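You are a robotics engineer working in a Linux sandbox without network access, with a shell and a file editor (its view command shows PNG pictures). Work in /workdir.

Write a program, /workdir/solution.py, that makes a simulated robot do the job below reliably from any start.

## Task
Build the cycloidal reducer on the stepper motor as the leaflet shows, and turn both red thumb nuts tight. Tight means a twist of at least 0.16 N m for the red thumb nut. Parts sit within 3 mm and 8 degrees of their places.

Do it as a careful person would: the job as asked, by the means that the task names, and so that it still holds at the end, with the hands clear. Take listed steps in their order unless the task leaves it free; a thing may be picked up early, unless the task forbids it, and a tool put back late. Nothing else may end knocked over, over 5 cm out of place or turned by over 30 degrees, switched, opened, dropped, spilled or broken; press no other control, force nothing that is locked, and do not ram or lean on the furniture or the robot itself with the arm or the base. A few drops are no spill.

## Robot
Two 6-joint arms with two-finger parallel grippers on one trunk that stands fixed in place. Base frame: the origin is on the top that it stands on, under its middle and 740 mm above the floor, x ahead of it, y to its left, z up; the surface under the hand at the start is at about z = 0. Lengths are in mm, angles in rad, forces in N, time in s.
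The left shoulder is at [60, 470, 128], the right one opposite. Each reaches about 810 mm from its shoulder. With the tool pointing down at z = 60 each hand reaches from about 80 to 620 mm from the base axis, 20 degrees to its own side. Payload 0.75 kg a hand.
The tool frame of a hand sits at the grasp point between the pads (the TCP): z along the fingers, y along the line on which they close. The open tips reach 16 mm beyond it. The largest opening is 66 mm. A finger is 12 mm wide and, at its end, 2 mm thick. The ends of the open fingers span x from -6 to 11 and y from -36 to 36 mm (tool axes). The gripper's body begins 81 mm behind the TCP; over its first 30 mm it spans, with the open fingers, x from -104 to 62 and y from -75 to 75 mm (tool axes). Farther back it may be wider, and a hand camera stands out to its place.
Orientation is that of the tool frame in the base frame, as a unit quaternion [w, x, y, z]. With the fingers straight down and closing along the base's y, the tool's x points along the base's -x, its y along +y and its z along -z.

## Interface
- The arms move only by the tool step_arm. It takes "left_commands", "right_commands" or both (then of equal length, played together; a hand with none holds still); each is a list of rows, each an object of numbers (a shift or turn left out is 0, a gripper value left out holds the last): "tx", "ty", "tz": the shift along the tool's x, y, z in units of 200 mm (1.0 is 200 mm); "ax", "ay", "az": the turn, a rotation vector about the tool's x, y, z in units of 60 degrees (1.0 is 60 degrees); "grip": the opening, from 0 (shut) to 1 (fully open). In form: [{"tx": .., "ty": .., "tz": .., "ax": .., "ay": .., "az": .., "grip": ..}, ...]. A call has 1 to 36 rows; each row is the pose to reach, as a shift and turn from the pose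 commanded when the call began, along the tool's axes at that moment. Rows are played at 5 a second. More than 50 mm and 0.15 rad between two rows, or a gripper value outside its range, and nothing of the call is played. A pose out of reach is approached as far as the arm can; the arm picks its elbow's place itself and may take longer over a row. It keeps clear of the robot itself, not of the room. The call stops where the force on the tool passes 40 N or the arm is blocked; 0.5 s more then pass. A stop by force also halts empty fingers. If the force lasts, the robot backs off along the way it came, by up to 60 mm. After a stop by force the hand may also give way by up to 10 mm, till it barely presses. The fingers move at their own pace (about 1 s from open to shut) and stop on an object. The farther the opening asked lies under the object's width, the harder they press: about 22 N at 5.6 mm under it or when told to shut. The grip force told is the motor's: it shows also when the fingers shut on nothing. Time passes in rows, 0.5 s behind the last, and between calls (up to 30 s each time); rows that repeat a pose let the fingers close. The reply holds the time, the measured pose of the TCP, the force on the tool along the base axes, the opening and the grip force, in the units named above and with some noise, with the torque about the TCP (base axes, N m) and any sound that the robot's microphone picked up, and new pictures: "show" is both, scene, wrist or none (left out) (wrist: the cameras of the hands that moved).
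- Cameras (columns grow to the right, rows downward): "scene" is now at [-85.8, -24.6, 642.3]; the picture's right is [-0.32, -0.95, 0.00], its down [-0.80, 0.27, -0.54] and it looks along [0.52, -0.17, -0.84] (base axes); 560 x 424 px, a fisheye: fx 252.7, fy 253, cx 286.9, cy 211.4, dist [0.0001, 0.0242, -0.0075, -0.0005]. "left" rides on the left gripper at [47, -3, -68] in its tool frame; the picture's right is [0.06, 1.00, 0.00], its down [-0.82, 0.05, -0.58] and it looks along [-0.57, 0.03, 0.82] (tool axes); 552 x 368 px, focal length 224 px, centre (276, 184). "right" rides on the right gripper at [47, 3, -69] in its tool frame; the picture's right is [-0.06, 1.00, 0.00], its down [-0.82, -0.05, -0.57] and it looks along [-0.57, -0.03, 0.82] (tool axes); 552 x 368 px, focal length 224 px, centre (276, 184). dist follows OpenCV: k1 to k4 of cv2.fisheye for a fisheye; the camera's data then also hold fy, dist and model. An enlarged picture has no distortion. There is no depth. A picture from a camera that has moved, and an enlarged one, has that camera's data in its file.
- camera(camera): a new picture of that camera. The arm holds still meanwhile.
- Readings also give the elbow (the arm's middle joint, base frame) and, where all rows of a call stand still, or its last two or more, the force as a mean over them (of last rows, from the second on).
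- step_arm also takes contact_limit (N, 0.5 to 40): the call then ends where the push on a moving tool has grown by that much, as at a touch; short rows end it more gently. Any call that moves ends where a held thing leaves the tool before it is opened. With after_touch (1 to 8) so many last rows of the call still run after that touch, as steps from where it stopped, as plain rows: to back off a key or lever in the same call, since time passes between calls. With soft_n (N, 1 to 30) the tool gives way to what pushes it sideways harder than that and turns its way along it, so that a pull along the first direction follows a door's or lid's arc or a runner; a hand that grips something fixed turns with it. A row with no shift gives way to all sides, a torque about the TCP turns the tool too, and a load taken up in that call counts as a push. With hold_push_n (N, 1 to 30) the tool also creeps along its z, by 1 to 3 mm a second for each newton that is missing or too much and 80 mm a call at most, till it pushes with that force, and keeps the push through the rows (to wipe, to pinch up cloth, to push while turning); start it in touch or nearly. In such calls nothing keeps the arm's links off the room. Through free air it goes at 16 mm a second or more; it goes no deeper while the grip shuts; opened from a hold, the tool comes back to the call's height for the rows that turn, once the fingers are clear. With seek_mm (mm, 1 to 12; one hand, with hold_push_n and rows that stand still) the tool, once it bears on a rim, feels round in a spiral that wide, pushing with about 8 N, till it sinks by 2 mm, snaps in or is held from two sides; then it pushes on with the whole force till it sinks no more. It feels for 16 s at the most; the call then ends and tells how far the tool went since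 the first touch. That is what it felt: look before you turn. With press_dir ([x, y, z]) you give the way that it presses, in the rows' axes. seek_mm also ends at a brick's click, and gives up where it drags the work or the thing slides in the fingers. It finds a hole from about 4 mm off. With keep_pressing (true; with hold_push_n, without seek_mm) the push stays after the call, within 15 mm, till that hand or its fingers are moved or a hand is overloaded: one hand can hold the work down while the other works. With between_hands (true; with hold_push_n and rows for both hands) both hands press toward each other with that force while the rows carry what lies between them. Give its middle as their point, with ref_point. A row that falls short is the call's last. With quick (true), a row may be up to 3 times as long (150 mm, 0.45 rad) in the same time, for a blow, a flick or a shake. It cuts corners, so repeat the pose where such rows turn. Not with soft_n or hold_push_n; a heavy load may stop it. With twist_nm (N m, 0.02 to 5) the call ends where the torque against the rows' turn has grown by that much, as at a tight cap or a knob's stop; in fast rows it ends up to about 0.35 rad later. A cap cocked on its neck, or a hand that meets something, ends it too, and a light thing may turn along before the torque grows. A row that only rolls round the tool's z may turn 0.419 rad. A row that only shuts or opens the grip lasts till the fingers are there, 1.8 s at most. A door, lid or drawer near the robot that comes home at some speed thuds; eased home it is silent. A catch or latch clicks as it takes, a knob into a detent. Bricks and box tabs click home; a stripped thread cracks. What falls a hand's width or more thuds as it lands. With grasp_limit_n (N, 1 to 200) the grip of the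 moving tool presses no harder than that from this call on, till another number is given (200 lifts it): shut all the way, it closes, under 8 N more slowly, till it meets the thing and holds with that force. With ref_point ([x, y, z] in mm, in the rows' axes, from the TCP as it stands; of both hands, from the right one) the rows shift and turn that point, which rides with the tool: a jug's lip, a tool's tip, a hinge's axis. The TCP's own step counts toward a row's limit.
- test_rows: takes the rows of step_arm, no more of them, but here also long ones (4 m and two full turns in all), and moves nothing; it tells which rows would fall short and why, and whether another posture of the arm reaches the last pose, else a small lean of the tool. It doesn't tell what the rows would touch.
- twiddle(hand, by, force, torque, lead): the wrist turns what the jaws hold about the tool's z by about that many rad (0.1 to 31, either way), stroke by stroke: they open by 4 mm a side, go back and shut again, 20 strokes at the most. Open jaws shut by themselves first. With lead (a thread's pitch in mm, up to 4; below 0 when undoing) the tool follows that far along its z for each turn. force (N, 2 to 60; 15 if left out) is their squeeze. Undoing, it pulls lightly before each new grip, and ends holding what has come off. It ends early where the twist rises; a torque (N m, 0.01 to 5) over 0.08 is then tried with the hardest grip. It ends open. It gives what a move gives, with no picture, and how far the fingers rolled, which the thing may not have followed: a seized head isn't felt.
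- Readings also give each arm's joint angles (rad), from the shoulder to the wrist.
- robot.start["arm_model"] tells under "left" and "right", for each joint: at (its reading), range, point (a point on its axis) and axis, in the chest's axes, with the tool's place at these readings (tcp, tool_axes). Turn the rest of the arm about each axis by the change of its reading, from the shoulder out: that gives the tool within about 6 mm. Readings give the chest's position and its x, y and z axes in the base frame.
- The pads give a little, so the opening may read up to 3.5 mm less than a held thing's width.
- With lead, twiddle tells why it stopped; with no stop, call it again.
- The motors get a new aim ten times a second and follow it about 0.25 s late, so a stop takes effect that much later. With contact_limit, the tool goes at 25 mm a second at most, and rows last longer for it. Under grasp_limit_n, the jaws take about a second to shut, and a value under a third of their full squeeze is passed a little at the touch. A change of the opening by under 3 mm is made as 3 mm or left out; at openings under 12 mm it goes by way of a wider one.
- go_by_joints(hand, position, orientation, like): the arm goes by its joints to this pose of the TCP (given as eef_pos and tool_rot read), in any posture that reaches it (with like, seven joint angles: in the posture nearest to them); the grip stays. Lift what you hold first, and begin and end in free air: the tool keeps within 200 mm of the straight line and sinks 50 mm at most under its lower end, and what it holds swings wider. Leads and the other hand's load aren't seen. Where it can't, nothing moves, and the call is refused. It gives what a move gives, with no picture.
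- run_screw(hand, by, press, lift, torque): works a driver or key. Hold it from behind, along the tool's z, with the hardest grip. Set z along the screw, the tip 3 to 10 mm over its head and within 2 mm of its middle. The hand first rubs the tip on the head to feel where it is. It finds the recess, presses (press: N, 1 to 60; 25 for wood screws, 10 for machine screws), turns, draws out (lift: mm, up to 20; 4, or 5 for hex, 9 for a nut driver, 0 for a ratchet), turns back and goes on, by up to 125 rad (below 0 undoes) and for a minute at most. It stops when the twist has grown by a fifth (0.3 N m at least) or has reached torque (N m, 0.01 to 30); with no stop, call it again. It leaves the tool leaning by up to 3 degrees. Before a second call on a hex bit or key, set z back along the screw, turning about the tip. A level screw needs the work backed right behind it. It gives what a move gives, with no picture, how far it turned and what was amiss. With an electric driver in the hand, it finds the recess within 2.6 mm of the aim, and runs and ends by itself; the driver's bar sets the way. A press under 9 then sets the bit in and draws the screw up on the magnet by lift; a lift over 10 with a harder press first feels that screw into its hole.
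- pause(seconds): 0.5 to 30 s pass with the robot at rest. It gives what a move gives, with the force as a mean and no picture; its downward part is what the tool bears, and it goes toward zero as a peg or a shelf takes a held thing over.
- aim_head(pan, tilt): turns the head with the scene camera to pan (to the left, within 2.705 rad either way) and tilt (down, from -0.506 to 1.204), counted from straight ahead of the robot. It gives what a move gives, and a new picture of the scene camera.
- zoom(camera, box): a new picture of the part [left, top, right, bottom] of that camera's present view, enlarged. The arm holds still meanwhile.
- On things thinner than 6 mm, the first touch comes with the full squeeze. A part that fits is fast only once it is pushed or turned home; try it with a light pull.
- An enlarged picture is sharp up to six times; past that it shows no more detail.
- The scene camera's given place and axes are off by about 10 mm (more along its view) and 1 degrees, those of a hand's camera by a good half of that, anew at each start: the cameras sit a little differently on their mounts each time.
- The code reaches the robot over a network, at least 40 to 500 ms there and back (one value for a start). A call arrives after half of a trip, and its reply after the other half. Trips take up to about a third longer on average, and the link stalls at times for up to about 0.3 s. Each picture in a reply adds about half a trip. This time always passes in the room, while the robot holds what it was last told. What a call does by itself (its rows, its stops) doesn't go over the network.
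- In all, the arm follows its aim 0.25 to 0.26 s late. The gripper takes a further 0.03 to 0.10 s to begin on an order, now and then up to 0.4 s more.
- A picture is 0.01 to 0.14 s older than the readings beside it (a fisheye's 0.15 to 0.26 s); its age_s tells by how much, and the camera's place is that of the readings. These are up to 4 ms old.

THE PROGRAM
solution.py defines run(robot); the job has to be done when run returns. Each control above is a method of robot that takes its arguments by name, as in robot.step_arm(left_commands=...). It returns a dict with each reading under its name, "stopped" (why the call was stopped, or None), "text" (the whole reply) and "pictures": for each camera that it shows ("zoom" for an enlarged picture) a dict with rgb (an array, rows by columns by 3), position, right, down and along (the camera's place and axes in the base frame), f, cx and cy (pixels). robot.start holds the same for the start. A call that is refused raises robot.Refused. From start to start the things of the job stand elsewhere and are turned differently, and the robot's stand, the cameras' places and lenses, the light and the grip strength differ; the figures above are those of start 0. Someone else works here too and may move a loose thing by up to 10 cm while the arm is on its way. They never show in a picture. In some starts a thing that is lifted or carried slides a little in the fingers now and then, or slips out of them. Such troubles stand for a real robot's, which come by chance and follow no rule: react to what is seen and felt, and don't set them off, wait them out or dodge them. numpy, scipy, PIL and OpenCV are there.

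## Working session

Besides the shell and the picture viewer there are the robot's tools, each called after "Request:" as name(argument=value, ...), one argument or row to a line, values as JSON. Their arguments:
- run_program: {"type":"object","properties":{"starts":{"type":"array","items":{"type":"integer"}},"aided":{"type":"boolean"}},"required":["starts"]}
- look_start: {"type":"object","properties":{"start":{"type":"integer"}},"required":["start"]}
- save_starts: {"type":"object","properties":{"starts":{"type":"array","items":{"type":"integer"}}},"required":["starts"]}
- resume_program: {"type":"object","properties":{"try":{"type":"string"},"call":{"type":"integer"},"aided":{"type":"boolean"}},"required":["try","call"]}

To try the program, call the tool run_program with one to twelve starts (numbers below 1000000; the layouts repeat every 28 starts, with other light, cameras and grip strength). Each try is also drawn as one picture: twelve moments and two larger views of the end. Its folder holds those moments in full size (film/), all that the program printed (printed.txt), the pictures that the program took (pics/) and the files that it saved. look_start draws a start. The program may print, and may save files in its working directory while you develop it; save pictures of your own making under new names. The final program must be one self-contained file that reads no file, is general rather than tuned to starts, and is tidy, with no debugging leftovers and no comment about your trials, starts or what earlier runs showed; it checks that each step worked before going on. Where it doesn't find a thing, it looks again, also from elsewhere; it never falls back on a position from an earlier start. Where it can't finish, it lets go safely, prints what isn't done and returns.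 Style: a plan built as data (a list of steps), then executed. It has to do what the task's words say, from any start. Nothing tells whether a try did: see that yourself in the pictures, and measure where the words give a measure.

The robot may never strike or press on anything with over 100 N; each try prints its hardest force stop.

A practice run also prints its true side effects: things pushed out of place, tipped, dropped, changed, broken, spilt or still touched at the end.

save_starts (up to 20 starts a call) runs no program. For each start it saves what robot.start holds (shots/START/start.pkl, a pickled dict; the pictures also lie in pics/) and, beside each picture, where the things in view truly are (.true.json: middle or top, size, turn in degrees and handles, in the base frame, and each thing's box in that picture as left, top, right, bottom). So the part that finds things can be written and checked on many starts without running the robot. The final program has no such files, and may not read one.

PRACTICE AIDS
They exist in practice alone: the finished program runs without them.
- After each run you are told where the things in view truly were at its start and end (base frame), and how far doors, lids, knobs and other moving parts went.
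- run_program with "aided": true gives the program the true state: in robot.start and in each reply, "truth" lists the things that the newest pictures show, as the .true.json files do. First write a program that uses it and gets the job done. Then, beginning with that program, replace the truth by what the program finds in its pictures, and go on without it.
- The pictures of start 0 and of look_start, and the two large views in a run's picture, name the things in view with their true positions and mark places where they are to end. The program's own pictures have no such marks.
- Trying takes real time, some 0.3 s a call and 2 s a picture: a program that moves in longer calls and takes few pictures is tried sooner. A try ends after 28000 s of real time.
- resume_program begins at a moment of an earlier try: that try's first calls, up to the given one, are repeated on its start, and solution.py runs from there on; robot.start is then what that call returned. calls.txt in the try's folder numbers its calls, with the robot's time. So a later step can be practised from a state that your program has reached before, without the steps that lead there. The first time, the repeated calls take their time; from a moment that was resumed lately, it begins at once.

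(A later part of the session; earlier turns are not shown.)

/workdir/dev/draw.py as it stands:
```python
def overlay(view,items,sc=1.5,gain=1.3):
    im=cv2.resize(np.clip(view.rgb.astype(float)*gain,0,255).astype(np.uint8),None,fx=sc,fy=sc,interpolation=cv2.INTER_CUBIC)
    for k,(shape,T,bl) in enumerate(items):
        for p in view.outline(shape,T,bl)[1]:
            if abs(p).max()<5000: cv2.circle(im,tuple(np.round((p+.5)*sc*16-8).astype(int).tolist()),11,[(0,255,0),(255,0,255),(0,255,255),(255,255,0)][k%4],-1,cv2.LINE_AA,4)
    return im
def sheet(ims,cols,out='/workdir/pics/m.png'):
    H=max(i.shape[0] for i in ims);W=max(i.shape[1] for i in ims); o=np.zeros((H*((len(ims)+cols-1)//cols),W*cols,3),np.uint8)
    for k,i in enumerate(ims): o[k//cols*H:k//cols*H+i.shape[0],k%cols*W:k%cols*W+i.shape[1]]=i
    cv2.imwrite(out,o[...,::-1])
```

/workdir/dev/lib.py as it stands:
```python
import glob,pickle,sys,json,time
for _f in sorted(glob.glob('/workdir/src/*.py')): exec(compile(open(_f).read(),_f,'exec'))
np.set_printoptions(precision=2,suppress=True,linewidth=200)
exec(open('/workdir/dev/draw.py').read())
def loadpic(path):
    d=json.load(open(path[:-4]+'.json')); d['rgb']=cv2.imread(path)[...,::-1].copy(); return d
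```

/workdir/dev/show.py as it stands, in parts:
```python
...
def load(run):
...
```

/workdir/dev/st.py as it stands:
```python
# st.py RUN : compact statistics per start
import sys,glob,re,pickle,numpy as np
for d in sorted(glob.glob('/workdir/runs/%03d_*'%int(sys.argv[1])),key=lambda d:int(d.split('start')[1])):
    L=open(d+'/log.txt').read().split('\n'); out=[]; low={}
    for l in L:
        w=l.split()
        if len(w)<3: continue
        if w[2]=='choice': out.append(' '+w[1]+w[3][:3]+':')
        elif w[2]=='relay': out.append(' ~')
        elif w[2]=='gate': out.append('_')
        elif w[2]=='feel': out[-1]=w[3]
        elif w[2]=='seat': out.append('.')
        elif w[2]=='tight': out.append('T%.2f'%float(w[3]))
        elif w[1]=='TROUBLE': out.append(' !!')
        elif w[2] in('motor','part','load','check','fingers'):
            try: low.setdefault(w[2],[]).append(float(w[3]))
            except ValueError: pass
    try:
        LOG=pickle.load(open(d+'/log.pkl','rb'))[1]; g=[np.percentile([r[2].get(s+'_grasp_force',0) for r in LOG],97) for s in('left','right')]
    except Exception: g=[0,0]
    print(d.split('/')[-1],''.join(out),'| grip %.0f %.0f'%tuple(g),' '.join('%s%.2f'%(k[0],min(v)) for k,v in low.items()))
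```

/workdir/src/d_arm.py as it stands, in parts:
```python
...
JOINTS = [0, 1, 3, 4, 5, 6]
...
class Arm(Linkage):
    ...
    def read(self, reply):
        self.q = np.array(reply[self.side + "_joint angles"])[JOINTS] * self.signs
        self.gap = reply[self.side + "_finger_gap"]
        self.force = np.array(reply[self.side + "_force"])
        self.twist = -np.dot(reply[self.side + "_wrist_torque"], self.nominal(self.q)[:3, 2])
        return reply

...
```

Request:
run_program(
  starts=[1,4,5],
  aided=true,
)

```text
start 1: the program ran to its end; ended at 1106 s after 710 calls; force stops 0; side effects: none; picture: runs/025_start1/film.png
truly, at the start (base frame, mm): roller middle [468.0, 295.0, 8.0], turned 10.0 degrees; roller middle [286.0, -74.0, 8.0], turned 99.0 degrees; roller middle [229.0, 129.0, 8.0], turned -8.0 degrees; roller middle [331.0, 264.0, 8.0], turned 102.0 degrees; roller middle [411.0, -5.0, 8.0], turned 108.0 degrees; roller middle [397.0, 61.0, 8.0], turned -86.0 degrees; lobed disc middle [207.0, 243.0, 10.0], turned 99.0 degrees; output flange middle [332.0, 113.0, 24.0], turned -22.0 degrees; cover middle [265.0, -256.0, 8.0], turned -69.0 degrees; red thumb nut middle [452.0, -272.0, 7.0], turned -169.0 degrees; red thumb nut middle [245.0, 59.0, 7.0], turned -25.0 degrees; brass thumb nut middle [315.0, 375.0, 7.0], turned 90.0 degrees; brass thumb nut middle [255.0, 375.0, 7.0], turned 90.0 degrees; leaflet middle [567.0, 36.0, 133.0], turned -87.0 degrees; toothed rack middle [320.0, 476.0, 16.0], turned 86.0 degrees; toothed rack middle [244.0, 475.0, 16.0], turned -87.0 degrees
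truly, at the end (base frame, mm): roller middle [295.0, 4.0, 68.0], turned -33.0 degrees; roller middle [295.0, 36.0, 68.0], turned -124.0 degrees; roller middle [353.0, 50.0, 68.0], turned 98.0 degrees; roller middle [322.0, 57.0, 68.0], turned -81.0 degrees; roller middle [368.0, 20.0, 68.0], turned 153.0 degrees; roller middle [321.0, -17.0, 68.0], turned -127.0 degrees; roller middle [353.0, -10.0, 68.0], turned 159.0 degrees; lobed disc middle [333.0, 20.0, 70.0], turned -179.0 degrees; output flange middle [330.0, 20.0, 87.0], turned 0.0 degrees; cover middle [329.0, 21.0, 94.0], turned 90.0 degrees; red thumb nut middle [330.0, -36.0, 97.0], turned -47.0 degrees; red thumb nut middle [330.0, 76.0, 97.0], turned 60.0 degrees; brass thumb nut middle [315.0, 375.0, 7.0], turned 90.0 degrees; brass thumb nut middle [255.0, 375.0, 7.0], turned 90.0 degrees; toothed rack middle [320.0, 476.0, 16.0], turned 86.0 degrees; toothed rack middle [244.0, 475.0, 16.0], turned -87.0 degrees

start 4: the program ran to its end; ended at 793 s after 520 calls; force stops 0; side effects: none; picture: runs/025_start4/film.png
truly, at the start (base frame, mm): roller middle [190.0, 192.0, 8.0], turned 153.0 degrees; roller middle [404.0, 188.0, 8.0], turned -10.0 degrees; roller middle [302.0, 143.0, 8.0], turned 109.0 degrees; roller middle [222.0, -40.0, 8.0], turned 11.0 degrees; lobed disc middle [427.0, -14.0, 10.0], turned -91.0 degrees; output flange middle [438.0, 121.0, 24.0], turned -150.0 degrees; cover middle [398.0, -158.0, 8.0], turned -90.0 degrees; red thumb nut middle [154.0, -26.0, 7.0], turned 170.0 degrees; red thumb nut middle [262.0, -25.0, 7.0], turned 38.0 degrees; brass thumb nut middle [315.0, 375.0, 7.0], turned 90.0 degrees; brass thumb nut middle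 [255.0, 375.0, 7.0], turned 90.0 degrees; toothed rack middle [320.0, 476.0, 16.0], turned 86.0 degrees; cover plate middle [405.0, 475.0, 9.0], turned -2.0 degrees; toothed rack middle [244.0, 475.0, 16.0], turned -87.0 degrees; leaflet middle [611.0, -36.0, 133.0], turned -87.0 degrees
truly, at the end (base frame, mm): roller middle [321.0, 58.0, 68.0], turned -72.0 degrees; roller middle [354.0, -10.0, 68.0], turned 69.0 degrees; roller middle [295.0, 37.0, 68.0], turned -159.0 degrees; roller middle [354.0, 50.0, 68.0], turned -157.0 degrees; roller middle [368.0, 20.0, 68.0], turned 67.0 degrees; roller middle [321.0, -17.0, 68.0], turned -108.0 degrees; roller middle [296.0, 4.0, 68.0], turned 135.0 degrees; lobed disc middle [333.0, 20.0, 70.0], turned 180.0 degrees; output flange middle [331.0, 20.0, 87.0], turned 121.0 degrees; cover middle [331.0, 19.0, 94.0], turned -90.0 degrees; red thumb nut middle [330.0, 76.0, 98.0], turned -60.0 degrees; red thumb nut middle [262.0, -25.0, 7.0], turned 38.0 degrees; brass thumb nut middle [315.0, 375.0, 7.0], turned 90.0 degrees; brass thumb nut middle [255.0, 375.0, 7.0], turned 90.0 degrees; toothed rack middle [320.0, 476.0, 16.0], turned 86.0 degrees; toothed rack middle [244.0, 475.0, 16.0], turned -87.0 degrees
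py", line 1493, in run
    checkpoint(job,sum(p.fitted for p in job.bench.parts)); job.attempt(job.fit,step)
                                                            ~~~~~~~~~~~^^^^^^^^^^^^^^
  File "solution.py", line 1414, in attempt
    raise Trouble("giving up")
<run_path>.Trouble: giving up

start 5: the program ran to its end; ended at 1353 s after 790 calls; force stops 0; side effects: none; picture: runs/025_start5/film.png
truly, at the start (base frame, mm): roller middle [268.0, -178.0, 8.0], turned -112.0 degrees; roller middle [429.0, 174.0, 8.0], turned -10.0 degrees; roller middle [300.0, 38.0, 8.0], turned -126.0 degrees; roller middle [242.0, -97.0, 8.0], turned 118.0 degrees; roller middle [402.0, 115.0, 8.0], turned -161.0 degrees; lobed disc middle [434.0, -202.0, 10.0], turned -179.0 degrees; output flange middle [68.0, -251.0, 24.0], turned -153.0 degrees; cover middle [277.0, -299.0, 8.0], turned -74.0 degrees; red thumb nut middle [342.0, 19.0, 7.0], turned -47.0 degrees; red thumb nut middle [154.0, -55.0, 7.0], turned -171.0 degrees; leaflet middle [593.0, 540.0, 133.0], turned -90.0 degrees; cover plate middle [405.0, 375.0, 9.0], turned -2.0 degrees; toothed rack middle [320.0, 376.0, 16.0], turned 86.0 degrees; toothed rack middle [244.0, 375.0, 16.0], turned -87.0 degrees; brass thumb nut middle [315.0, 275.0, 7.0], turned 90.0 degrees; brass thumb nut middle [255.0, 275.0, 7.0], turned 90.0 degrees
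truly, at the end (base frame, mm): roller middle [368.0, -80.0, 68.0], turned 180.0 degrees; roller middle [296.0, -64.0, 68.0], turned -24.0 degrees; roller middle [354.0, -50.0, 68.0], turned -159.0 degrees; roller middle [322.0, -117.0, 68.0], turned 83.0 degrees; roller middle [354.0, -110.0, 68.0], turned 70.0 degrees; roller middle [296.0, -97.0, 68.0], turned -70.0 degrees; roller middle [322.0, -43.0, 68.0], turned 52.0 degrees; lobed disc middle [333.0, -80.0, 70.0], turned 122.0 degrees; output flange middle [331.0, -80.0, 87.0], turned -121.0 degrees; cover middle [331.0, -79.0, 94.0], turned -90.0 degrees; red thumb nut middle [330.0, -136.0, 97.0], turned 148.0 degrees; red thumb nut middle [330.0, -24.0, 97.0], turned -179.0 degrees; toothed rack middle [244.0, 375.0, 16.0], turned -87.0 degrees; toothed rack middle [320.0, 376.0, 16.0], turned 86.0 degrees; brass thumb nut middle [255.0, 275.0, 7.0], turned 90.0 degrees; brass thumb nut middle [315.0, 275.0, 7.0], turned 90.0 degrees
```

```bash
cd /workdir; python3 dev/st.py 25; grep -h -E "TROUBLE|STOPPED|TEXT" runs/025_*/log.txt | cut -c1-200; sed -n '/CHECKPOINT 10/,$p' runs/025_start4/log.txt | sed -E 's/ sd \[[^]]*\]//; s/ +/ /g; s/\[ /[/g' | cut -c1-150 | head -150
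```

```text
025_start1  lrol:0. lrol:0. lrol:0. rrol:1. lrol:0. rrol:1. ~ rrol:1. llob:01_. lout:00. ~ !! ~ lcov:000. rred:0.T0.23 ~ lred:0.T0.26 | grip 24 24 m0.67 f0.99 p0.16 l0.70 c0.66
025_start4  lrol:0. lrol:0. lrol:0. lrol:0. lrol:0. rrol:0. ~ rrol:0. ~ llob:000. lout:00. ~ lcov:000. lred:0. !! lred: !! lred: !! | grip 33 33 m0.79 f0.99 p0.25 l0.74 c0.75
025_start5  rrol:0. rrol: !! rrol:0. rrol:0. rrol:0. ~ rrol:0. ~ rrol:0. ~ rrol:1. rlob:03_. ~ !! ~ rout:00. rcov:432.0_0. rred:0.T0.21 ~ rred:0.T0.21 | grip 6 22 m0.74 f0.99 p0.05 l0.68 c0.71
[331] TROUBLE the cover is not where it was
[490] step_arm STOPPED: stopped in row 8 (left hand): the arm was blocked (hand on something outside); the commanded pose is now the measured one
[490] step_arm TEXT stops so far: 1 | stopped in row 8 (left hand): the arm was blocked (hand on something outside); the commanded pose is now the measured one
[490] TROUBLE the left arm was stopped on its way
[491] go_by_joints TEXT stops so far: 1
[492] step_arm TEXT stops so far: 1
[493] step_arm TEXT stops so far: 1
[494] step_arm TEXT stops so far: 1
[495] step_arm TEXT stops so far: 1
[499] step_arm TEXT stops so far: 1
[500] step_arm TEXT stops so far: 1
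[501] TROUBLE the red thumb nut is not where it was
[502] step_arm TEXT stops so far: 1
[503] step_arm TEXT stops so far: 1
[504] step_arm TEXT stops so far: 1
[505] step_arm TEXT stops so far: 1
[506] step_arm TEXT stops so far: 1
[510] step_arm TEXT stops so far: 1
[511] step_arm TEXT stops so far: 1
[512] TROUBLE the red thumb nut is not where it was
[513] step_arm TEXT stops so far: 1
[514] step_arm TEXT stops so far: 1
[515] step_arm TEXT stops so far: 1
[516] step_arm TEXT stops so far: 1
[517] step_arm TEXT stops so far: 1
[56] TROUBLE the roller is not where it was
[338] TROUBLE the right hand finds no clear way
[389] CHECKPOINT 10
[389] l choice red thumb nut [149.75 -29.89] 4.974188368183839 F [-2.1 0.9 -4.2] gap 46.2
[391] l part 0.99 226 f223 d [0.26 1.8 -2.98] [0.08 -0.08 -0. ] 
[391] l part 0.99 226 f223 d [0.42 -1.11 -3.02] [0.08 -0.08 -0. ] 
[393] l part 0.97 222 f223 d [0.38 -0.66 -3.35] [0.13 -0.04 -0. ] 
[393] l part 0.97 222 f223 d [0.53 -1.54 -3.34] [0.13 -0.04 -0. ] 
[395] l grasp [1.42 0. 19.05] F [-0.6 -0.5 4.3] gap 19.8
[397] l load 0.99 171 f223 d [0.77 -1.84 -3.3 ] [0.87 -0.02 -0. ] in-hand [-0.58 0.27 22.34] axis [-0.51 -0.31] 
[400] l motor 0.84 146 f223 d [0.02 0.14 0.98] [-0.05 0.12 0.09] T:l180/0 T:o120/0
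[400] l load 0.99 169 f223 d [0.05 -0.12 -1.55] [0.95 -0.29 -0. ] in-hand [-0.69 0.3 23.89] axis [-1.34 -0.84] 
[402] l motor 0.84 126 f223 d [0.15 0.06 0.05] [0.05 -0.08 0.12] T:l180/0 T:o120/0
[402] l load 0.98 168 f223 d [0.03 -0.05 -0.08] [-0.11 -0.15 0. ] in-hand [-0.74 0.32 23.97] axis [-1.2 -0.96] 
[402] l gate [0.9 0.94 3.48] [0.15 -0.25 -0.11] F [1.4 -1.6 3. ] gap 19.8
[403] l feel 0 [0.07 0.15 -1.87] F [1.5 -1.5 7.8] gap 19.8
[404] l motor 0.79 107 f223 d [0.23 0.52 -0.03] [0.03 0. 0.14] T:l180/0 T:o120/0
[404] l load 0.99 169 f223 d [0.24 -0.85 -0.14] [-0.5 -0.38 0. ] in-hand [-1.62 0.34 24.12] axis [-0.61 -1.19] 
[404] l seat [0.14 -0.55 -0.51] F [1.5 -1.5 7.8] gap 19.8
[405] l stroke 0.13 -1.54 left 6.50 [0.09 0.05 0.21] F [-4.9 8.1 1.1] gap 19.8
[406] l stroke 0.17 -0.85 left 6.39 [0.28 -0.46 -0.42] F [-3.6 8.3 0.1] gap 19.8
[407] l stroke 0.09 -0.16 left 6.28 [0.11 -0.45 -0.31] F [2.4 -1.3 4.2] gap 19.8
[408] l stroke 0.12 0.54 left 6.17 [0.38 -0.91 -0.21] F [0.7 0. 1.2] gap 19.8
[409] l stroke 0.13 1.23 left 6.05 [0.34 -0.92 -0.58] F [0. 0.8 2.5] gap 19.8
[410] l stroke 0.12 1.93 left 5.94 [0.06 -0.21 -1.04] F [0.4 2.8 1.8] gap 19.8
[411] l stroke 0.13 2.62 left 5.83 [0.14 -0.27 -0.93] F [1.4 -2. 4.4] gap 19.8
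[412] l stroke 0.12 2.74 left 5.72 [-0.6 -0.6 -0.9] F [2.5 -4. 6. ] gap 19.8
[419] l stroke 0.14 -2.05 left 5.70 [0.02 0.06 1.41] F [-0.6 1.3 5.9] gap 19.8
[420] l stroke 0.11 -1.36 left 5.59 [0.84 -0.16 1.44] F [-1. 0.3 5.5] gap 19.8
[421] l stroke 0.10 -0.67 left 5.48 [-0.02 -0.16 0.57] F [0. 2.4 5.7] gap 20.0
[422] l stroke 0.12 0.02 left 5.37 [-0.22 -0.56 0.66] F [-1.5 3. 2.9] gap 19.8
[423] l stroke 0.11 0.72 left 5.25 [0.25 -0.37 0.81] F [-3. 6.7 0.4] gap 19.8
[424] l stroke 0.07 1.42 left 5.14 [-0.42 -0.19 0.96] F [-0.5 1.1 3.9] gap 19.8
[425] l stroke 0.15 2.12 left 5.03 [0.01 -0.07 1.8 ] F [-6. 7.8 0.5] gap 20.0
[426] l stroke 0.10 2.75 left 4.92 [0.14 0.1 0.96] F [0.9 -0.3 5.7] gap 20.0
[433] l stroke 0.09 -2.06 left 4.82 [0.29 -0.09 1.67] F [-0.7 0.5 7.2] gap 19.8
[434] l stroke 0.13 -1.36 left 4.71 [-0.13 -0.1 0.81] F [0.1 0.3 6.7] gap 19.8
[435] l stroke 0.10 -0.67 left 4.60 [0.87 0.38 1.51] F [-4.6 8.4 0.5] gap 20.0
[436] l stroke 0.09 0.02 left 4.48 [0.71 -0.08 1.71] F [-3. 6.1 3.2] gap 20.0
[437] l stroke 0.12 0.72 left 4.37 [0.29 -0.43 1.8 ] F [0.9 0.7 5.1] gap 19.8
[438] l stroke 0.13 1.41 left 4.26 [-0.17 -0.61 1.94] F [-1.2 3.1 3.5] gap 19.8
[439] l stroke 0.13 2.10 left 4.15 [0.21 -0.35 1.71] F [-3.8 3.3 2.7] gap 20.0
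[440] l stroke 0.09 2.75 left 4.04 [0.1 0.15 0.89] F [-4.8 7.4 2. ] gap 20.0
[448] l stroke 0.11 -2.06 left 3.94 [1.22 0.22 1.34] F [0. -1.2 6.6] gap 19.8
[449] l stroke 0.06 -1.36 left 3.82 [0.8 0.25 0.54] F [0.4 0.1 5.7] gap 19.8
[450] l stroke 0.03 -0.66 left 3.71 [0.45 -0.52 0.6 ] F [-0.1 1. 4.6] gap 20.0
[451] l stroke 0.08 0.03 left 3.60 [0.23 -0.48 0.34] F [-1.5 1.3 2.7] gap 19.8
[452] l stroke 0.12 0.72 left 3.49 [0.47 -0.45 0.5 ] F [1.8 -3.2 6.2] gap 19.8
[453] l stroke 0.16 1.42 left 3.38 [-0.46 -0.69 0.63] F [1.6 -2.1 7.5] gap 19.8
[454] l stroke 0.11 2.11 left 3.27 [0.26 0.21 0.22] F [-1.1 0.2 3.7] gap 20.0
[455] l stroke 0.10 2.75 left 3.16 [-0.14 -0.02 0.3 ] F [2.1 -3.9 7.2] gap 20.0
[463] l stroke 0.14 -2.06 left 3.06 [-0.03 -0.59 -0.26] F [-3.9 4.6 0.4] gap 19.8
[464] l stroke 0.15 -1.36 left 2.94 [-0.04 -0.4 -0.62] F [-2.8 3.9 2. ] gap 19.8
[465] l stroke 0.11 -0.66 left 2.83 [-0.36 0.01 0.09] F [-3.5 4.4 2.4] gap 20.0
[466] l stroke 0.05 0.04 left 2.72 [0.18 0.68 -0.75] F [-0.7 -1.3 3.3] gap 20.0
[467] l stroke 0.10 0.74 left 2.61 [0.01 0.33 -0.07] F [-0.8 -1.6 2. ] gap 19.8
[468] l stroke 0.11 1.43 left 2.50 [0.55 0.33 -0.9 ] F [1.4 -1.5 3.8] gap 19.8
[469] l stroke 0.09 2.13 left 2.39 [1.02 -0.09 -0.79] F [1.1 -4.7 3.8] gap 20.0
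[470] l stroke 0.10 2.75 left 2.28 [0.26 -0.12 -1.3 ] F [1.4 -3.1 2. ] gap 20.0
[477] l stroke 0.10 -2.05 left 2.18 [0.7 1.02 0.99] F [-5.7 7. 2.9] gap 19.8
[478] l stroke 0.06 -1.36 left 2.07 [0.68 0.09 0.67] F [-3. 5.1 3.2] gap 19.8
[479] l stroke 0.11 -0.65 left 1.95 [1.04 -0.96 1.44] F [-1.3 4. 3.5] gap 20.0
[480] l stroke 0.11 0.04 left 1.84 [0.24 -0.38 -0.06] F [-0.2 -0.6 6.3] gap 19.8
[481] l stroke 0.11 0.74 left 1.73 [-0.1 -1.14 0.66] F [-0.2 -0.6 6.2] gap 19.8
[482] l stroke 0.08 1.43 left 1.62 [-0.08 -0.47 -0.1 ] F [2.2 -3.5 8.1] gap 19.8
[483] l stroke 0.11 2.13 left 1.51 [-1.28 -0. -0.52] F [-1.4 0.8 5.3] gap 20.0
[484] l stroke 0.12 2.75 left 1.40 [-0.12 0.77 0.26] F [-2.2 0. 5.3] gap 20.0
[490] step_arm STOPPED: stopped in row 8 (left hand): the arm was blocked (hand on something outside); the commanded pose is now the measured one
[490] step_arm TEXT stops so far: 1 | stopped in row 8 (left hand): the arm was blocked (hand on something outside); the commanded pose is now the mea
[490] TROUBLE the left arm was stopped on its way
[491] go_by_joints TEXT stops so far: 1
[492] step_arm TEXT stops so far: 1
[493] step_arm TEXT stops so far: 1
[494] step_arm TEXT stops so far: 1
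[495] step_arm TEXT stops so far: 1
[498] parts red(398,84) red(258,-29)
[498] world cov(331,19,94/0) lob(333,20,70/0) out(331,20,87/0) red(262,-25,7/0) red(330,76,98/0) rol(295,37,68/0) rol(296,4,68/0) rol(321,-17,68/0) ro
[498] l choice red thumb nut [398.12 84.96] 3.4033920413889427 F [5.1 -2.7 4.3] gap 30.1
[499] step_arm TEXT stops so far: 1
[500] step_arm TEXT stops so far: 1
[501] l part 0.25 58 f223 d [-3.98 -13.78 1.99] [-0. 0.01 0. ] 
[501] TROUBLE the red thumb nut is not where it was
[502] step_arm TEXT stops so far: 1
[503] step_arm TEXT stops so far: 1
[504] step_arm TEXT stops so far: 1
[505] step_arm TEXT stops so far: 1
[506] step_arm TEXT stops so far: 1
[509] parts red(398,84) red(258,-29)
[509] world cov(331,19,94/0) lob(333,20,70/0) out(331,20,87/0) red(262,-25,7/0) red(330,76,98/0) rol(295,37,68/0) rol(296,4,68/0) rol(321,-17,68/0) ro
[509] l choice red thumb nut [398.12 84.96] 3.4033920413889427 F [5.5 -0.6 4.9] gap 36.1
[510] step_arm TEXT stops so far: 1
[511] step_arm TEXT stops so far: 1
[512] l part 0.26 59 f223 d [-5.93 -6.91 4.63] [0. 0. 0.] 
[512] TROUBLE the red thumb nut is not where it was
[513] step_arm TEXT stops so far: 1
[514] step_arm TEXT stops so far: 1
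[515] step_arm TEXT stops so far: 1
[516] step_arm TEXT stops so far: 1
[517] step_arm TEXT stops so far: 1
[520] parts red(398,84) red(258,-29)
[520] world cov(331,19,94/0) lob(333,20,70/0) out(331,20,87/0) red(262,-25,7/0) red(330,76,98/0) rol(295,37,68/0) rol(296,4,68/0) rol(321,-17,68/0) ro
```

```bash
cd /workdir && cat > dev/calls.py <<'E'
# calls.py FOLDER first last side : joints, commands and readings of calls
import sys,pickle,numpy as np
np.set_printoptions(precision=3,suppress=True,linewidth=220)
exec(open('/workdir/dev/lib.py').read())
np.set_printoptions(precision=3,suppress=True,linewidth=220)
F,L=pickle.load(open('/workdir/runs/%s/log.pkl'%sys.argv[1],'rb')); s=sys.argv[4]
for n in range(int(sys.argv[2]),int(sys.argv[3])+1):
    name,kw,r=L[n]
    if s+'_eef_pos' not in r: print(n,name); continue
    rows=kw.get(s+'_commands',[])
    print(n,name[:4],len(rows),'t%.1f'%r['t'],np.array(r[s+'_joint angles'])[JOINTS],r[s+'_eef_pos'],'F',r[s+'_force'],'M',r[s+'_wrist_torque'],'gap',r[s+'_finger_gap'])
    if len(sys.argv)>5:
        for w in rows: print('     ',np.array([w[k] for k in('tx','ty','tz')])*200,np.array([w[k] for k in('ax','ay','az')])*np.pi/3,round(w['grip']*66,1))
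E
python3 dev/calls.py 025_start4 469 492 left; python3 dev/calls.py 025_start4 490 490 left v; sed -n '/\[31[5-9]\]/,/\[352\]/p' runs/025_start5/log.txt | sed -E 's/ sd \[[^]]*\]//; s/ +/ /g; s/\[ /[/g' | cut -c1-190 | tail -32
```

```text
469 step 9 t689.1 [ 1.007  0.48   1.293 -0.07   1.396 -2.135] [327.7, 71.8, 107.4] F [1.1, -4.7, 3.8] M [-0.01, -0.12, 0.08] gap 20.0
470 step 9 t691.6 [ 1.007  0.48   1.295 -0.072  1.4   -2.751] [328.0, 73.0, 107.2] F [1.4, -3.1, 2.0] M [-0.09, 0.04, 0.1] gap 20.0
471 step 2 t692.9 [ 1.007  0.48   1.295 -0.072  1.403 -2.751] [327.8, 73.9, 107.1] F [-1.1, 0.8, 0.9] M [-0.1, -0.02, -0.03] gap 29.9
472 step 24 t698.4 [ 1.007  0.475  1.299 -0.077  1.384 -0.232] [330.1, 71.4, 108.4] F [-1.1, 2.7, -3.6] M [-0.04, -0.07, -0.07] gap 29.9
473 step 24 t703.8 [ 1.007  0.473  1.3   -0.082  1.403  2.519] [328.6, 75.5, 108.6] F [2.2, -3.1, -0.8] M [0.06, 0.08, -0.04] gap 29.9
474 step 4 t705.3 [ 1.007  0.473  1.299 -0.08   1.407  2.751] [328.0, 76.3, 108.9] F [-1.3, 0.6, -2.9] M [-0.07, -0.04, -0.05] gap 29.9
475 step 3 t706.6 [ 1.007  0.473  1.299 -0.082  1.401  2.751] [329.0, 75.4, 109.3] F [-1.0, 0.9, -1.9] M [0.04, 0.09, -0.04] gap 29.9
476 step 2 t707.9 [ 1.007  0.473  1.299 -0.08   1.401  2.751] [328.9, 75.1, 109.4] F [1.0, 0.4, 0.5] M [0.1, 0.06, 0.02] gap 19.8
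477 step 9 t710.3 [ 1.005  0.473  1.299 -0.087  1.395  2.053] [331.2, 74.8, 109.0] F [-5.7, 7.0, 2.9] M [-0.1, -0.2, 0.08] gap 19.8
478 step 9 t712.8 [ 1.004  0.475  1.297 -0.084  1.386  1.358] [332.6, 73.2, 108.6] F [-3.0, 5.1, 3.2] M [-0.01, -0.04, 0.06] gap 19.8
479 step 9 t715.3 [ 1.004  0.476  1.293 -0.079  1.379  0.654] [332.8, 71.2, 108.6] F [-1.3, 4.0, 3.5] M [-0.07, -0.07, 0.1] gap 20.0
480 step 9 t717.8 [ 1.004  0.48   1.292 -0.07   1.381 -0.044] [331.4, 69.3, 107.9] F [-0.2, -0.6, 6.3] M [-0.24, 0.12, 0.1] gap 19.8
481 step 9 t720.3 [ 1.007  0.48   1.29  -0.066  1.384 -0.737] [329.2, 68.9, 107.9] F [-0.2, -0.6, 6.2] M [-0.04, 0.04, 0.11] gap 19.8
482 step 9 t722.7 [ 1.009  0.482  1.29  -0.068  1.393 -1.433] [327.1, 69.6, 107.3] F [2.2, -3.5, 8.1] M [0.12, -0.02, 0.08] gap 19.8
483 step 9 t725.2 [ 1.011  0.482  1.292 -0.07   1.403 -2.131] [326.4, 71.6, 107.1] F [-1.4, 0.8, 5.3] M [-0.36, -0.2, 0.08] gap 20.0
484 step 9 t727.7 [ 1.009  0.48   1.293 -0.077  1.407 -2.747] [326.9, 73.6, 107.1] F [-2.2, 0.0, 5.3] M [-0.17, -0.01, 0.11] gap 20.0
485 step 2 t729.0 [ 1.009  0.482  1.293 -0.077  1.401 -2.754] [327.4, 73.1, 105.9] F [1.5, -1.7, 3.9] M [0.05, 0.08, 0.1] gap 30.1
486 step 24 t734.5 [ 1.014  0.487  1.297 -0.072  1.396 -0.246] [324.7, 70.7, 102.3] F [-4.4, 3.9, 4.1] M [-0.04, 0.03, -0.31] gap 31.2
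487 step 24 t740.0 [ 1.082  0.485  1.309 -0.042  1.431  2.512] [287.6, 60.9, 100.0] F [-18.5, 5.9, 4.7] M [0.38, 0.22, -0.2] gap 27.3
488 step 4 t741.5 [ 1.084  0.485  1.309 -0.038  1.424  2.745] [286.9, 58.9, 100.0] F [-17.9, 6.8, 3.1] M [0.18, 0.26, -0.1] gap 27.7
489 step 11 t744.4 [ 1.124  0.487  1.312 -0.159  1.433  2.751] [289.6, 61.7, 100.6] F [-24.1, 0.0, -0.3] M [-0.26, 0.64, -0.02] gap 25.5
490 step 10 t746.7 [ 1.152  0.489  1.318 -0.213  1.44   2.751] [287.7, 61.9, 100.4] F [2.2, -6.7, 1.0] M [0.12, -0.03, 0.07] gap 29.9
491 go_b 0 t747.5 [ 1.152  0.489  1.318 -0.211  1.438  2.751] [287.6, 61.9, 100.3] F [0.9, -1.2, 1.0] M [0.15, 0.05, 0.03] gap 29.9
492 step 2 t748.6 [ 1.152  0.489  1.318 -0.211  1.438  2.751] [287.7, 61.9, 100.3] F [-0.3, -0.7, -0.3] M [0.15, 0.02, -0.03] gap 29.9
490 step 10 t746.7 [ 1.152  0.489  1.318 -0.213  1.44   2.751] [287.7, 61.9, 100.4] F [2.2, -6.7, 1.0] M [0.12, -0.03, 0.07] gap 29.9
      [-0.599 13.858 -0.482] [-0.069 -0.003 -0.01 ] 30.0
      [-1.917  8.868 -0.206] [-0.044 -0.01  -0.006] 30.0
      [-3.213  3.87  -0.063] [-0.019 -0.016 -0.002] 30.0
      [-4.486 -1.134 -0.054] [ 0.006 -0.022  0.002] 30.0
      [-5.734 -6.139 -0.177] [ 0.031 -0.029  0.007] 30.0
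      [ -6.956 -11.143  -0.432] [ 0.056 -0.035  0.011] 30.0
      [ -8.15  -16.141  -0.82 ] [ 0.081 -0.042  0.016] 30.0
      [ -6.842 -12.689  13.629] [ 0.068 -0.068  0.025] 30.0
      [ -6.842 -12.689  13.629] [ 0.068 -0.068  0.025] 30.0
      [ -6.842 -12.689  13.629] [ 0.068 -0.068  0.025] 30.0
[316] r grasp [2.9 -0.03 28.97] F [4.6 4.2 0.3] gap 23.4
[319] r load 0.82 258 f447 d [0.22 -0.4 -0.41] [-0.08 0.21 -0.19] in-hand [2.44 0.02 29.39] axis [-0.15 0.34] T:l-179/0
[321] r motor 0.97 184 f223 d [0.02 -0.38 -0.45] [0.03 0.1 0.07] T:l120/0
[322] r load 0.85 269 f451 d [-0.17 0.25 -0.05] [-0.01 0.06 0.15] in-hand [2.74 -0.04 29.44] axis [-0.17 0.4 ] T:l120/0
[324] r motor 0.98 173 f223 d [-0.24 0.11 0.17] [0.07 0.03 0.07] T:l120/0
[325] r load 0.85 267 f449 d [-0.05 -0.08 -0.01] [0.08 -0.06 -0.01] in-hand [2.68 -0.12 29.45] axis [-0.22 0.31] T:l120/0
[325] r gate [-0.85 0.01 3.77] [0.05 -0.16 0.16] F [0.7 2.4 3.4] gap 23.4
[326] r feel 0 [0.33 -1.35 -6.52] F [-5.5 -5.3 -1.1] gap 23.4
[327] r gate [1.1 -0.2 4.37] [0.2 -0.21 0.14] F [8.9 9.5 -0.1] gap 23.4
[328] r feel 0 [-1.84 0.83 -1.28] F [-3.4 -6.1 5.4] gap 23.4
[329] r feel 1 [-1.24 1.04 -1.37] F [-2.5 -3.8 6.7] gap 23.4
[330] r feel 2 [-1.24 0.75 -1.15] F [-4.5 -5. 6.3] gap 23.4
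[331] r feel 3 [-0.01 -1.46 -9.56] F [1.6 2.6 2.3] gap 23.4
[331] r gate [-0.72 -1.28 -6.55] [-1.43 0.96 2.2 ] F [1.6 2.6 2.3] gap 23.4
[333] r motor 0.93 194 f223 d [0.18 -0.55 0.18] [-0.03 0.07 0.07] T:l122/0
[334] r load 0.84 246 f449 d [0.17 -0.03 0.15] [-0.47 -0.24 -0.07] in-hand [2.58 0.02 29.3 ] axis [0.3 0.27] T:l122/0
[334] r seat [0.89 -0.1 0.21] F [6.7 10.1 -0.4] gap 23.4
[337] r motor 0.91 211 f223 d [0.36 0.04 -0.09] [0.1 0.04 0.13] T:l123/0
[338] r check 0.85 275 f530 d [0.48 -0.48 -1.43] [-0.34 0.03 2.42] T:l123/0
[338] r radial 0.66 F [-0.5 0.7 -3.7] gap 34.2
[338] CHECKPOINT 8
[338] r relay output flange [78.89 -244.95] 1.439896632895322 -0.3 [225. 15.] F [-0.5 0.7 -3.7] gap 34.2
[338] TROUBLE the right hand finds no clear way
[345] parts red(358,20) red(170,-51) out(78,-244) cov(286,-294)
[345] world cov(277,-299,8/0) lob(334,-79,70/0) out(68,-251,24/0) red(154,-55,7/0) red(342,19,7/0) rol(296,-97,68/0) rol(296,-64,68/0) rol(322,-117,68/0) rol(322,-43,68/0) rol(354,-110,68/0)
[345] r relay output flange [78.88 -244.95] 1.439896632895322 -0.3 [225. 15.] F [4.7 2.5 3.6] gap 34.2
[348] r part 0.84 422 f223 d [-0.46 0.28 -1.36] [0.16 0.04 56.09] T:o-153/0
[349] r part 0.79 398 f790 d [-0.32 0.67 -0.62] [-0.02 -0.19 0.01] T:o-153/0
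[351] r part 0.94 324 f223 d [0.75 -0.37 -0.88] [-0.16 0.27 -0. ] T:o-153/0
[352] r part 0.95 325 f734 d [0.04 -0.13 -0.61] [-0.33 -0.02 -0. ] T:o-153/0
```

```bash
cd /workdir && python3 dev/calls.py 025_start4 402 420 left | cut -c1-170;  python3 dev/calls.py 025_start4 472 472 left v | head -8; python3 dev/calls.py 025_start4 485 486 left v | head -14; tail -n +470 runs/025_start4/calls.txt | head -22 | cut -c1-200
```

```text
402 camera
403 step 4 t524.2 [ 1.     0.459  1.299 -0.058  1.384  2.243] [329.3, 71.1, 115.8] F [1.5, -1.5, 7.8] M [0.07, 0.21, -0.07] gap 19.8
404 camera
405 step 9 t527.2 [ 1.002  0.459  1.297 -0.058  1.389  1.545] [328.8, 71.4, 115.6] F [-4.9, 8.1, 1.1] M [-0.12, -0.17, 0.12] gap 19.8
406 step 9 t529.7 [ 1.002  0.463  1.293 -0.058  1.396  0.852] [328.7, 72.2, 115.3] F [-3.6, 8.3, 0.1] M [-0.35, -0.02, 0.15] gap 19.8
407 step 9 t532.2 [ 1.002  0.463  1.293 -0.061  1.4    0.157] [328.9, 72.9, 115.2] F [2.4, -1.3, 4.2] M [-0.08, 0.11, 0.09] gap 19.8
408 step 9 t534.7 [ 1.002  0.463  1.293 -0.066  1.398 -0.536] [329.6, 73.1, 114.9] F [0.7, 0.0, 1.2] M [-0.21, -0.06, 0.11] gap 19.8
409 step 9 t537.2 [ 1.002  0.464  1.293 -0.07   1.395 -1.234] [330.3, 73.0, 114.7] F [0.0, 0.8, 2.5] M [-0.19, -0.06, 0.12] gap 19.8
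410 step 9 t539.7 [ 1.002  0.464  1.295 -0.072  1.391 -1.927] [330.8, 72.2, 114.6] F [0.4, 2.8, 1.8] M [-0.27, -0.06, 0.1] gap 19.8
411 step 9 t542.2 [ 1.002  0.464  1.295 -0.07   1.386 -2.621] [330.6, 71.3, 114.2] F [1.4, -2.0, 4.4] M [-0.15, 0.15, 0.13] gap 19.8
412 step 4 t543.7 [ 1.004  0.464  1.295 -0.07   1.386 -2.744] [330.6, 71.1, 114.2] F [2.5, -4.0, 6.0] M [-0.02, 0.16, 0.13] gap 19.8
413 step 2 t545.0 [ 1.004  0.464  1.295 -0.072  1.386 -2.744] [330.6, 71.2, 114.0] F [-0.4, -0.2, 1.2] M [-0.09, -0.01, 0.04] gap 29.7
414 step 24 t550.5 [ 1.004  0.475  1.299 -0.066  1.379 -0.236] [330.1, 70.6, 107.9] F [1.0, -3.2, 1.7] M [0.04, 0.08, -0.06] gap 29.7
415 step 24 t556.1 [ 1.004  0.476  1.302 -0.075  1.403  2.515] [328.4, 76.3, 106.7] F [-3.5, 5.4, -1.6] M [-0.02, -0.07, -0.12] gap 29.7
416 step 4 t557.5 [ 1.004  0.476  1.3   -0.07   1.407  2.747] [327.1, 76.1, 106.9] F [-1.0, 2.4, -0.8] M [0.05, 0.03, -0.07] gap 29.7
417 step 3 t558.8 [ 1.005  0.464  1.3   -0.073  1.398  2.747] [328.4, 74.6, 112.9] F [1.8, -2.8, -1.7] M [0.09, 0.04, -0.02] gap 29.7
418 step 2 t560.1 [ 1.005  0.464  1.3   -0.075  1.398  2.747] [328.8, 74.6, 113.1] F [0.6, 0.4, -2.0] M [-0.1, -0.03, -0.06] gap 19.8
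419 step 9 t562.6 [ 1.005  0.464  1.3   -0.082  1.393  2.053] [330.9, 74.4, 113.0] F [-0.6, 1.3, 5.9] M [-0.01, 0.06, 0.14] gap 19.8
420 step 9 t565.1 [ 1.004  0.466  1.297 -0.084  1.386  1.361] [332.1, 73.1, 112.9] F [-1.0, 0.3, 5.5] M [-0.06, 0.1, 0.11] gap 19.8
472 step 24 t698.4 [ 1.007  0.475  1.299 -0.077  1.384 -0.232] [330.1, 71.4, 108.4] F [-1.1, 2.7, -3.6] M [-0.04, -0.07, -0.07] gap 29.9
      [ 0.649  0.684 -0.002] [-0.003  0.003 -0.   ] 30.0
      [ 0.892  0.04  -9.568] [-0.011  0.022 -0.002] 30.0
      [ 0.955  0.291 -9.573] [-0.013  0.021 -0.123] 30.0
      [ 1.018  0.541 -9.58 ] [-0.016  0.021 -0.238] 30.0
      [ 1.081  0.791 -9.586] [-0.018  0.02  -0.353] 30.0
      [ 1.226  1.006 -9.595] [-0.021  0.019 -0.468] 30.0
      [ 1.371  1.221 -9.605] [-0.023  0.019 -0.582] 30.0
485 step 2 t729.0 [ 1.009  0.482  1.293 -0.077  1.401 -2.754] [327.4, 73.1, 105.9] F [1.5, -1.7, 3.9] M [0.05, 0.08, 0.1] gap 30.1
      [0. 0. 0.] [0. 0. 0.] 30.0
      [0. 0. 0.] [0. 0. 0.] 30.0
486 step 24 t734.5 [ 1.014  0.487  1.297 -0.072  1.396 -0.246] [324.7, 70.7, 102.3] F [-4.4, 3.9, 4.1] M [-0.04, 0.03, -0.31] gap 31.2
      [-0.237  1.252 -0.004] [-0.006 -0.001 -0.001] 30.0
      [-0.237  1.252 -0.004] [-0.006 -0.001 -0.001] 30.0
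      [ 0.195  1.653 -0.007] [-0.008  0.    -0.119] 30.0
      [ 0.258  1.904 -0.009] [-0.01   0.    -0.234] 30.0
      [ 0.32   2.155 -0.012] [-0.011 -0.    -0.349] 30.0
      [ 0.464  2.371 -0.015] [-0.012 -0.    -0.464] 30.0
      [ 0.608  2.587 -0.018] [-0.013 -0.001 -0.579] 30.0
      [ 0.752  2.802 -0.021] [-0.015 -0.001 -0.693] 30.0
      [ 0.96   2.957 -0.024] [-0.016 -0.001 -0.808] 30.0
      [ 1.169  3.112 -0.028] [-0.017 -0.002 -0.923] 30.0
470 691.6 s step_arm
471 692.9 s step_arm
472 698.4 s step_arm
473 703.8 s step_arm
474 705.3 s step_arm
475 706.6 s step_arm
476 707.9 s step_arm
477 710.3 s step_arm
478 712.8 s step_arm
479 715.3 s step_arm
480 717.8 s step_arm
481 720.3 s step_arm
482 722.7 s step_arm
483 725.2 s step_arm
484 727.7 s step_arm
485 729.0 s step_arm
486 734.5 s step_arm
487 740.0 s step_arm
488 741.5 s step_arm
489 744.4 s step_arm
490 746.7 s step_arm
491 747.5 s go_by_joints
```

View /workdir/runs/025_start4/film.png

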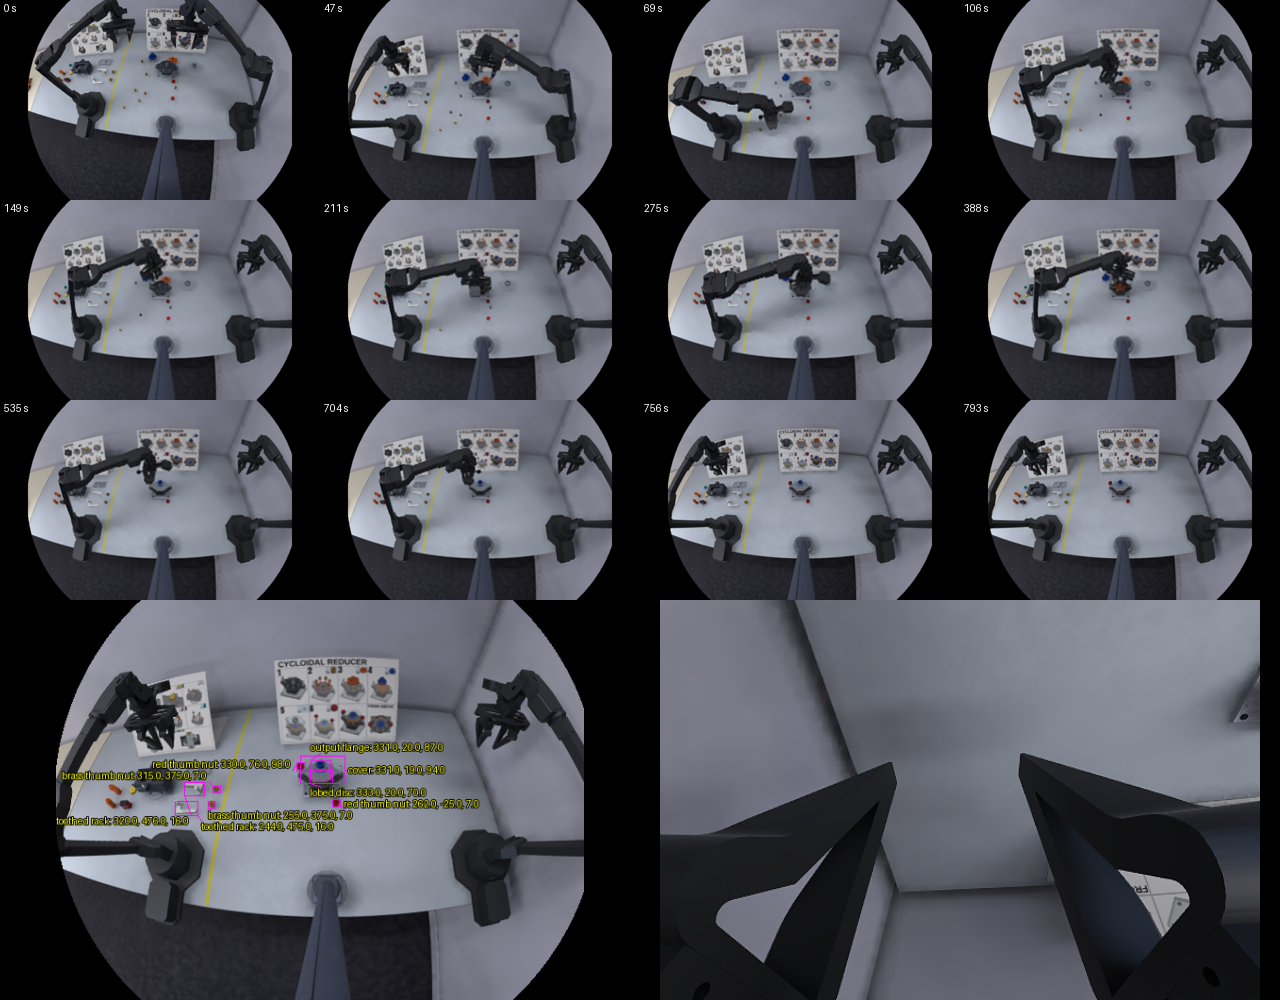

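```bash
cd /workdir
cat > dev/t23.py <<'E'
import sys,glob,re,numpy as np
np.set_printoptions(precision=1,suppress=True,linewidth=200)
num=lambda s:np.array([float(v) for v in s.split()])
S={}
for r in sys.argv[1:]:
  for d in sorted(glob.glob('/workdir/runs/%03d_*'%int(r))):
    kind=None; last=None
    for l in open(d+'/log.txt'):
        w=l.split()
        if len(w)<3: continue
        br=[num(x) for x in re.findall(r'\[([-\d. ]+)\]',l[l.index(' '):])]
        if w[2] in('choice','relay'): kind=w[3][:3]; last=None; first=True
        elif w[2]=='part': pz=br[0][2]
        elif w[2]=='grasp': g=br[0]
        elif w[2]=='load':
            ih,ax=br[3],br[4]
            if first: S.setdefault(kind,[]).append((pz,ih[2]-g[2],ih[0]-g[0],ih[2],ih[0])); first=False
            elif last is not None and (np.linalg.norm(ih-last[0])>1.6 or np.linalg.norm(ax-last[1])>3) and prev not in('feel',): print(d[-11:],w[0],kind,'slide',ih-last[0],ax-last[1],w[3])
            last=(ih,ax)
        if w[2]!='motor': prev=w[2]
for k,v in S.items():
    v=np.array(v); a=np.polyfit(v[:,0],v[:,1],1)
    print(k,len(v),'partz %.1f+-%.1f loaddz %.1f+-%.1f fit %.2f %.2f res %.2f'%(v[:,0].mean(),v[:,0].std(),v[:,1].mean(),v[:,1].std(),*a,np.std(v[:,1]-np.polyval(a,v[:,0]))),'z %.1f..%.1f x %.1f..%.1f'%(v[:,3].min(),v[:,3].max(),v[:,4].min(),v[:,4].max()))
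E
python3 dev/t23.py 24 25; grep -h radial runs/025_*/log.txt | awk '{printf "%s ",$4}'; echo; grep -h check runs/025_*/log.txt | sed -E 's/ sd \[[^]]*\]//; s/ +/ /g; s/\[ /[/g' | cut -c1-100
```

```text
/025_start4 [45] rol slide [-0.1  0.   2. ] [-1.3 -0.1] 0.81
/025_start4 [155] rol slide [-0.3  0.2  1.6] [-0.2 -0.1] 0.76
/025_start4 [375] cov slide [ 0.2 -0.1  3.1] [-0.4  0.5] 0.84
rol 57 partz -0.0+-0.8 loaddz 0.3+-0.6 fit -0.52 0.28 res 0.48 z 19.1..23.9 x -1.3..4.7
lob 7 partz -0.4+-0.6 loaddz 0.4+-0.6 fit -0.56 0.13 res 0.44 z 27.1..30.9 x -0.9..3.3
out 7 partz -0.3+-0.5 loaddz 0.2+-1.1 fit -2.05 -0.46 res 0.38 z 47.7..50.6 x -6.5..4.1
cov 9 partz 0.3+-0.7 loaddz -0.1+-0.7 fit -0.78 0.14 res 0.39 z 21.2..27.3 x 1.3..3.2
red 16 partz -0.5+-1.0 loaddz 0.9+-0.8 fit -0.71 0.56 res 0.41 z 19.4..22.3 x -0.6..3.2
0.49 -0.04 -0.10 0.08 0.05 0.25 0.49 0.18 0.08 0.97 -0.32 0.13 0.44 0.35 0.35 0.99 0.44 0.16 0.52 0.11 0.54 0.77 0.47 0.13 0.13 0.39 0.13 1.36 0.30 0.66 0.17 1.04 0.35 0.30 
[56] l check 0.87 129 f1341 d [0.14 -0.54 -1.07] [0.68 0.96 0. ] 
[84] l check 0.80 160 f1326 d [-0.22 -0.28 0.7 ] [0.13 0.13 0.01] 
[112] l check 0.78 156 f1326 d [0.11 0.21 -0.3 ] [0.95 0.24 -0.01] 
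[141] r check 0.66 135 f1326 d [-0.1 0.51 0.23] [0.29 0.56 -0. ] 
[173] l check 0.75 155 f1326 d [-0.42 0.09 0.88] [-0.15 -0.16 -0.01] 
[208] r check 0.78 176 f1326 d [0.2 0.58 0.76] [0. -0.21 0. ] 
[259] r check 0.72 142 f1326 d [0.51 0.33 -0.56] [-0.85 0.01 -0.01] 
[297] l check 0.83 267 f559 d [0.62 -0.12 -1.14] [-0.29 -0.13 0.86] T:l-179/0
[328] l check 0.86 361 f627 d [-0.04 0.07 -0.83] [0.25 0.15 0. ] T:o0/0
[389] l check 0.91 270 f385 d [-0.57 0.78 0.44] [0.47 0.27 -0.4 ] T:c90/0
[546] r check 0.90 205 f223 d [0.38 -0.16 -0.1 ] [-0.33 -0.84 -0. ] 
[709] l check 0.96 218 f223 d [0.08 -0.21 -0.09] [-0.39 -0.34 0. ] 
[58] l check 0.83 158 f1341 d [0.26 -0.39 -0.63] [0.88 -0.32 0. ] 
[85] l check 0.86 176 f1341 d [0.42 0.01 -0.13] [1.03 0.26 0. ] 
[112] l check 0.87 167 f1341 d [0.39 -0.06 -0.38] [0.77 0.48 -0. ] 
[139] l check 0.87 126 f1341 d [0.23 -0.96 -1.43] [0.58 0.51 0.01] 
[167] l check 0.75 144 f1341 d [0.11 -0.46 -0.19] [-0.22 0.57 -0. ] 
[198] r check 0.87 177 f1341 d [0.23 -0.22 0.54] [-0.42 0.25 -0.01] 
[249] r check 0.89 175 f1326 d [-0.47 0.43 -0.64] [0.06 -0.69 0.01] 
[302] l check 0.86 286 f587 d [-0.54 -0.06 -1.12] [-0.27 0.4 -0.43] T:l180/0
[334] l check 0.84 357 f627 d [-0.52 -0.13 -0.37] [0.11 -0.02 -0. ] T:o120/0
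[389] l check 0.85 310 f472 d [0.54 -0.55 -0.44] [0.25 0.99 -0.1 ] T:c-90/0
[54] r check 0.82 160 f1341 d [0.6 0.19 -1.09] [-1.01 0.19 -0.02] 
[89] r check 0.71 142 f1341 d [-0.4 0.33 -0.87] [-1.38 0.06 0. ] 
[117] r check 0.76 153 f1341 d [-0.13 0.56 0.01] [-0.11 0.78 -0. ] 
[150] r check 0.83 165 f1341 d [0.32 0.23 0.27] [-0.48 0.17 -0. ] 
[200] r check 0.78 161 f1326 d [-0.34 -0.03 -0.14] [0.47 -1.11 -0. ] 
[249] r check 0.79 116 f1341 d [-1.2 -1.31 -2.76] [-0.87 -0.62 0. ] 
[302] r check 0.87 174 f1341 d [-0.4 0.01 -0.24] [0.73 -0.32 -0. ] 
[338] r check 0.85 275 f530 d [0.48 -0.48 -1.43] [-0.34 0.03 2.42] T:l123/0
[402] r check 0.86 350 f609 d [-0.15 0.07 -0.67] [-0.2 -0.41 0. ] T:o-120/0
[453] r check 0.91 303 f382 d [0.16 1.03 0.19] [-0.26 0.43 -0.01] T:c-90/0
[621] r check 0.94 212 f223 d [0.13 0.33 0.11] [0.98 -0.33 -0. ] 
[789] r check 0.96 219 f223 d [0.19 0.24 -0.02] [0.17 -0.46 0.01] 
```

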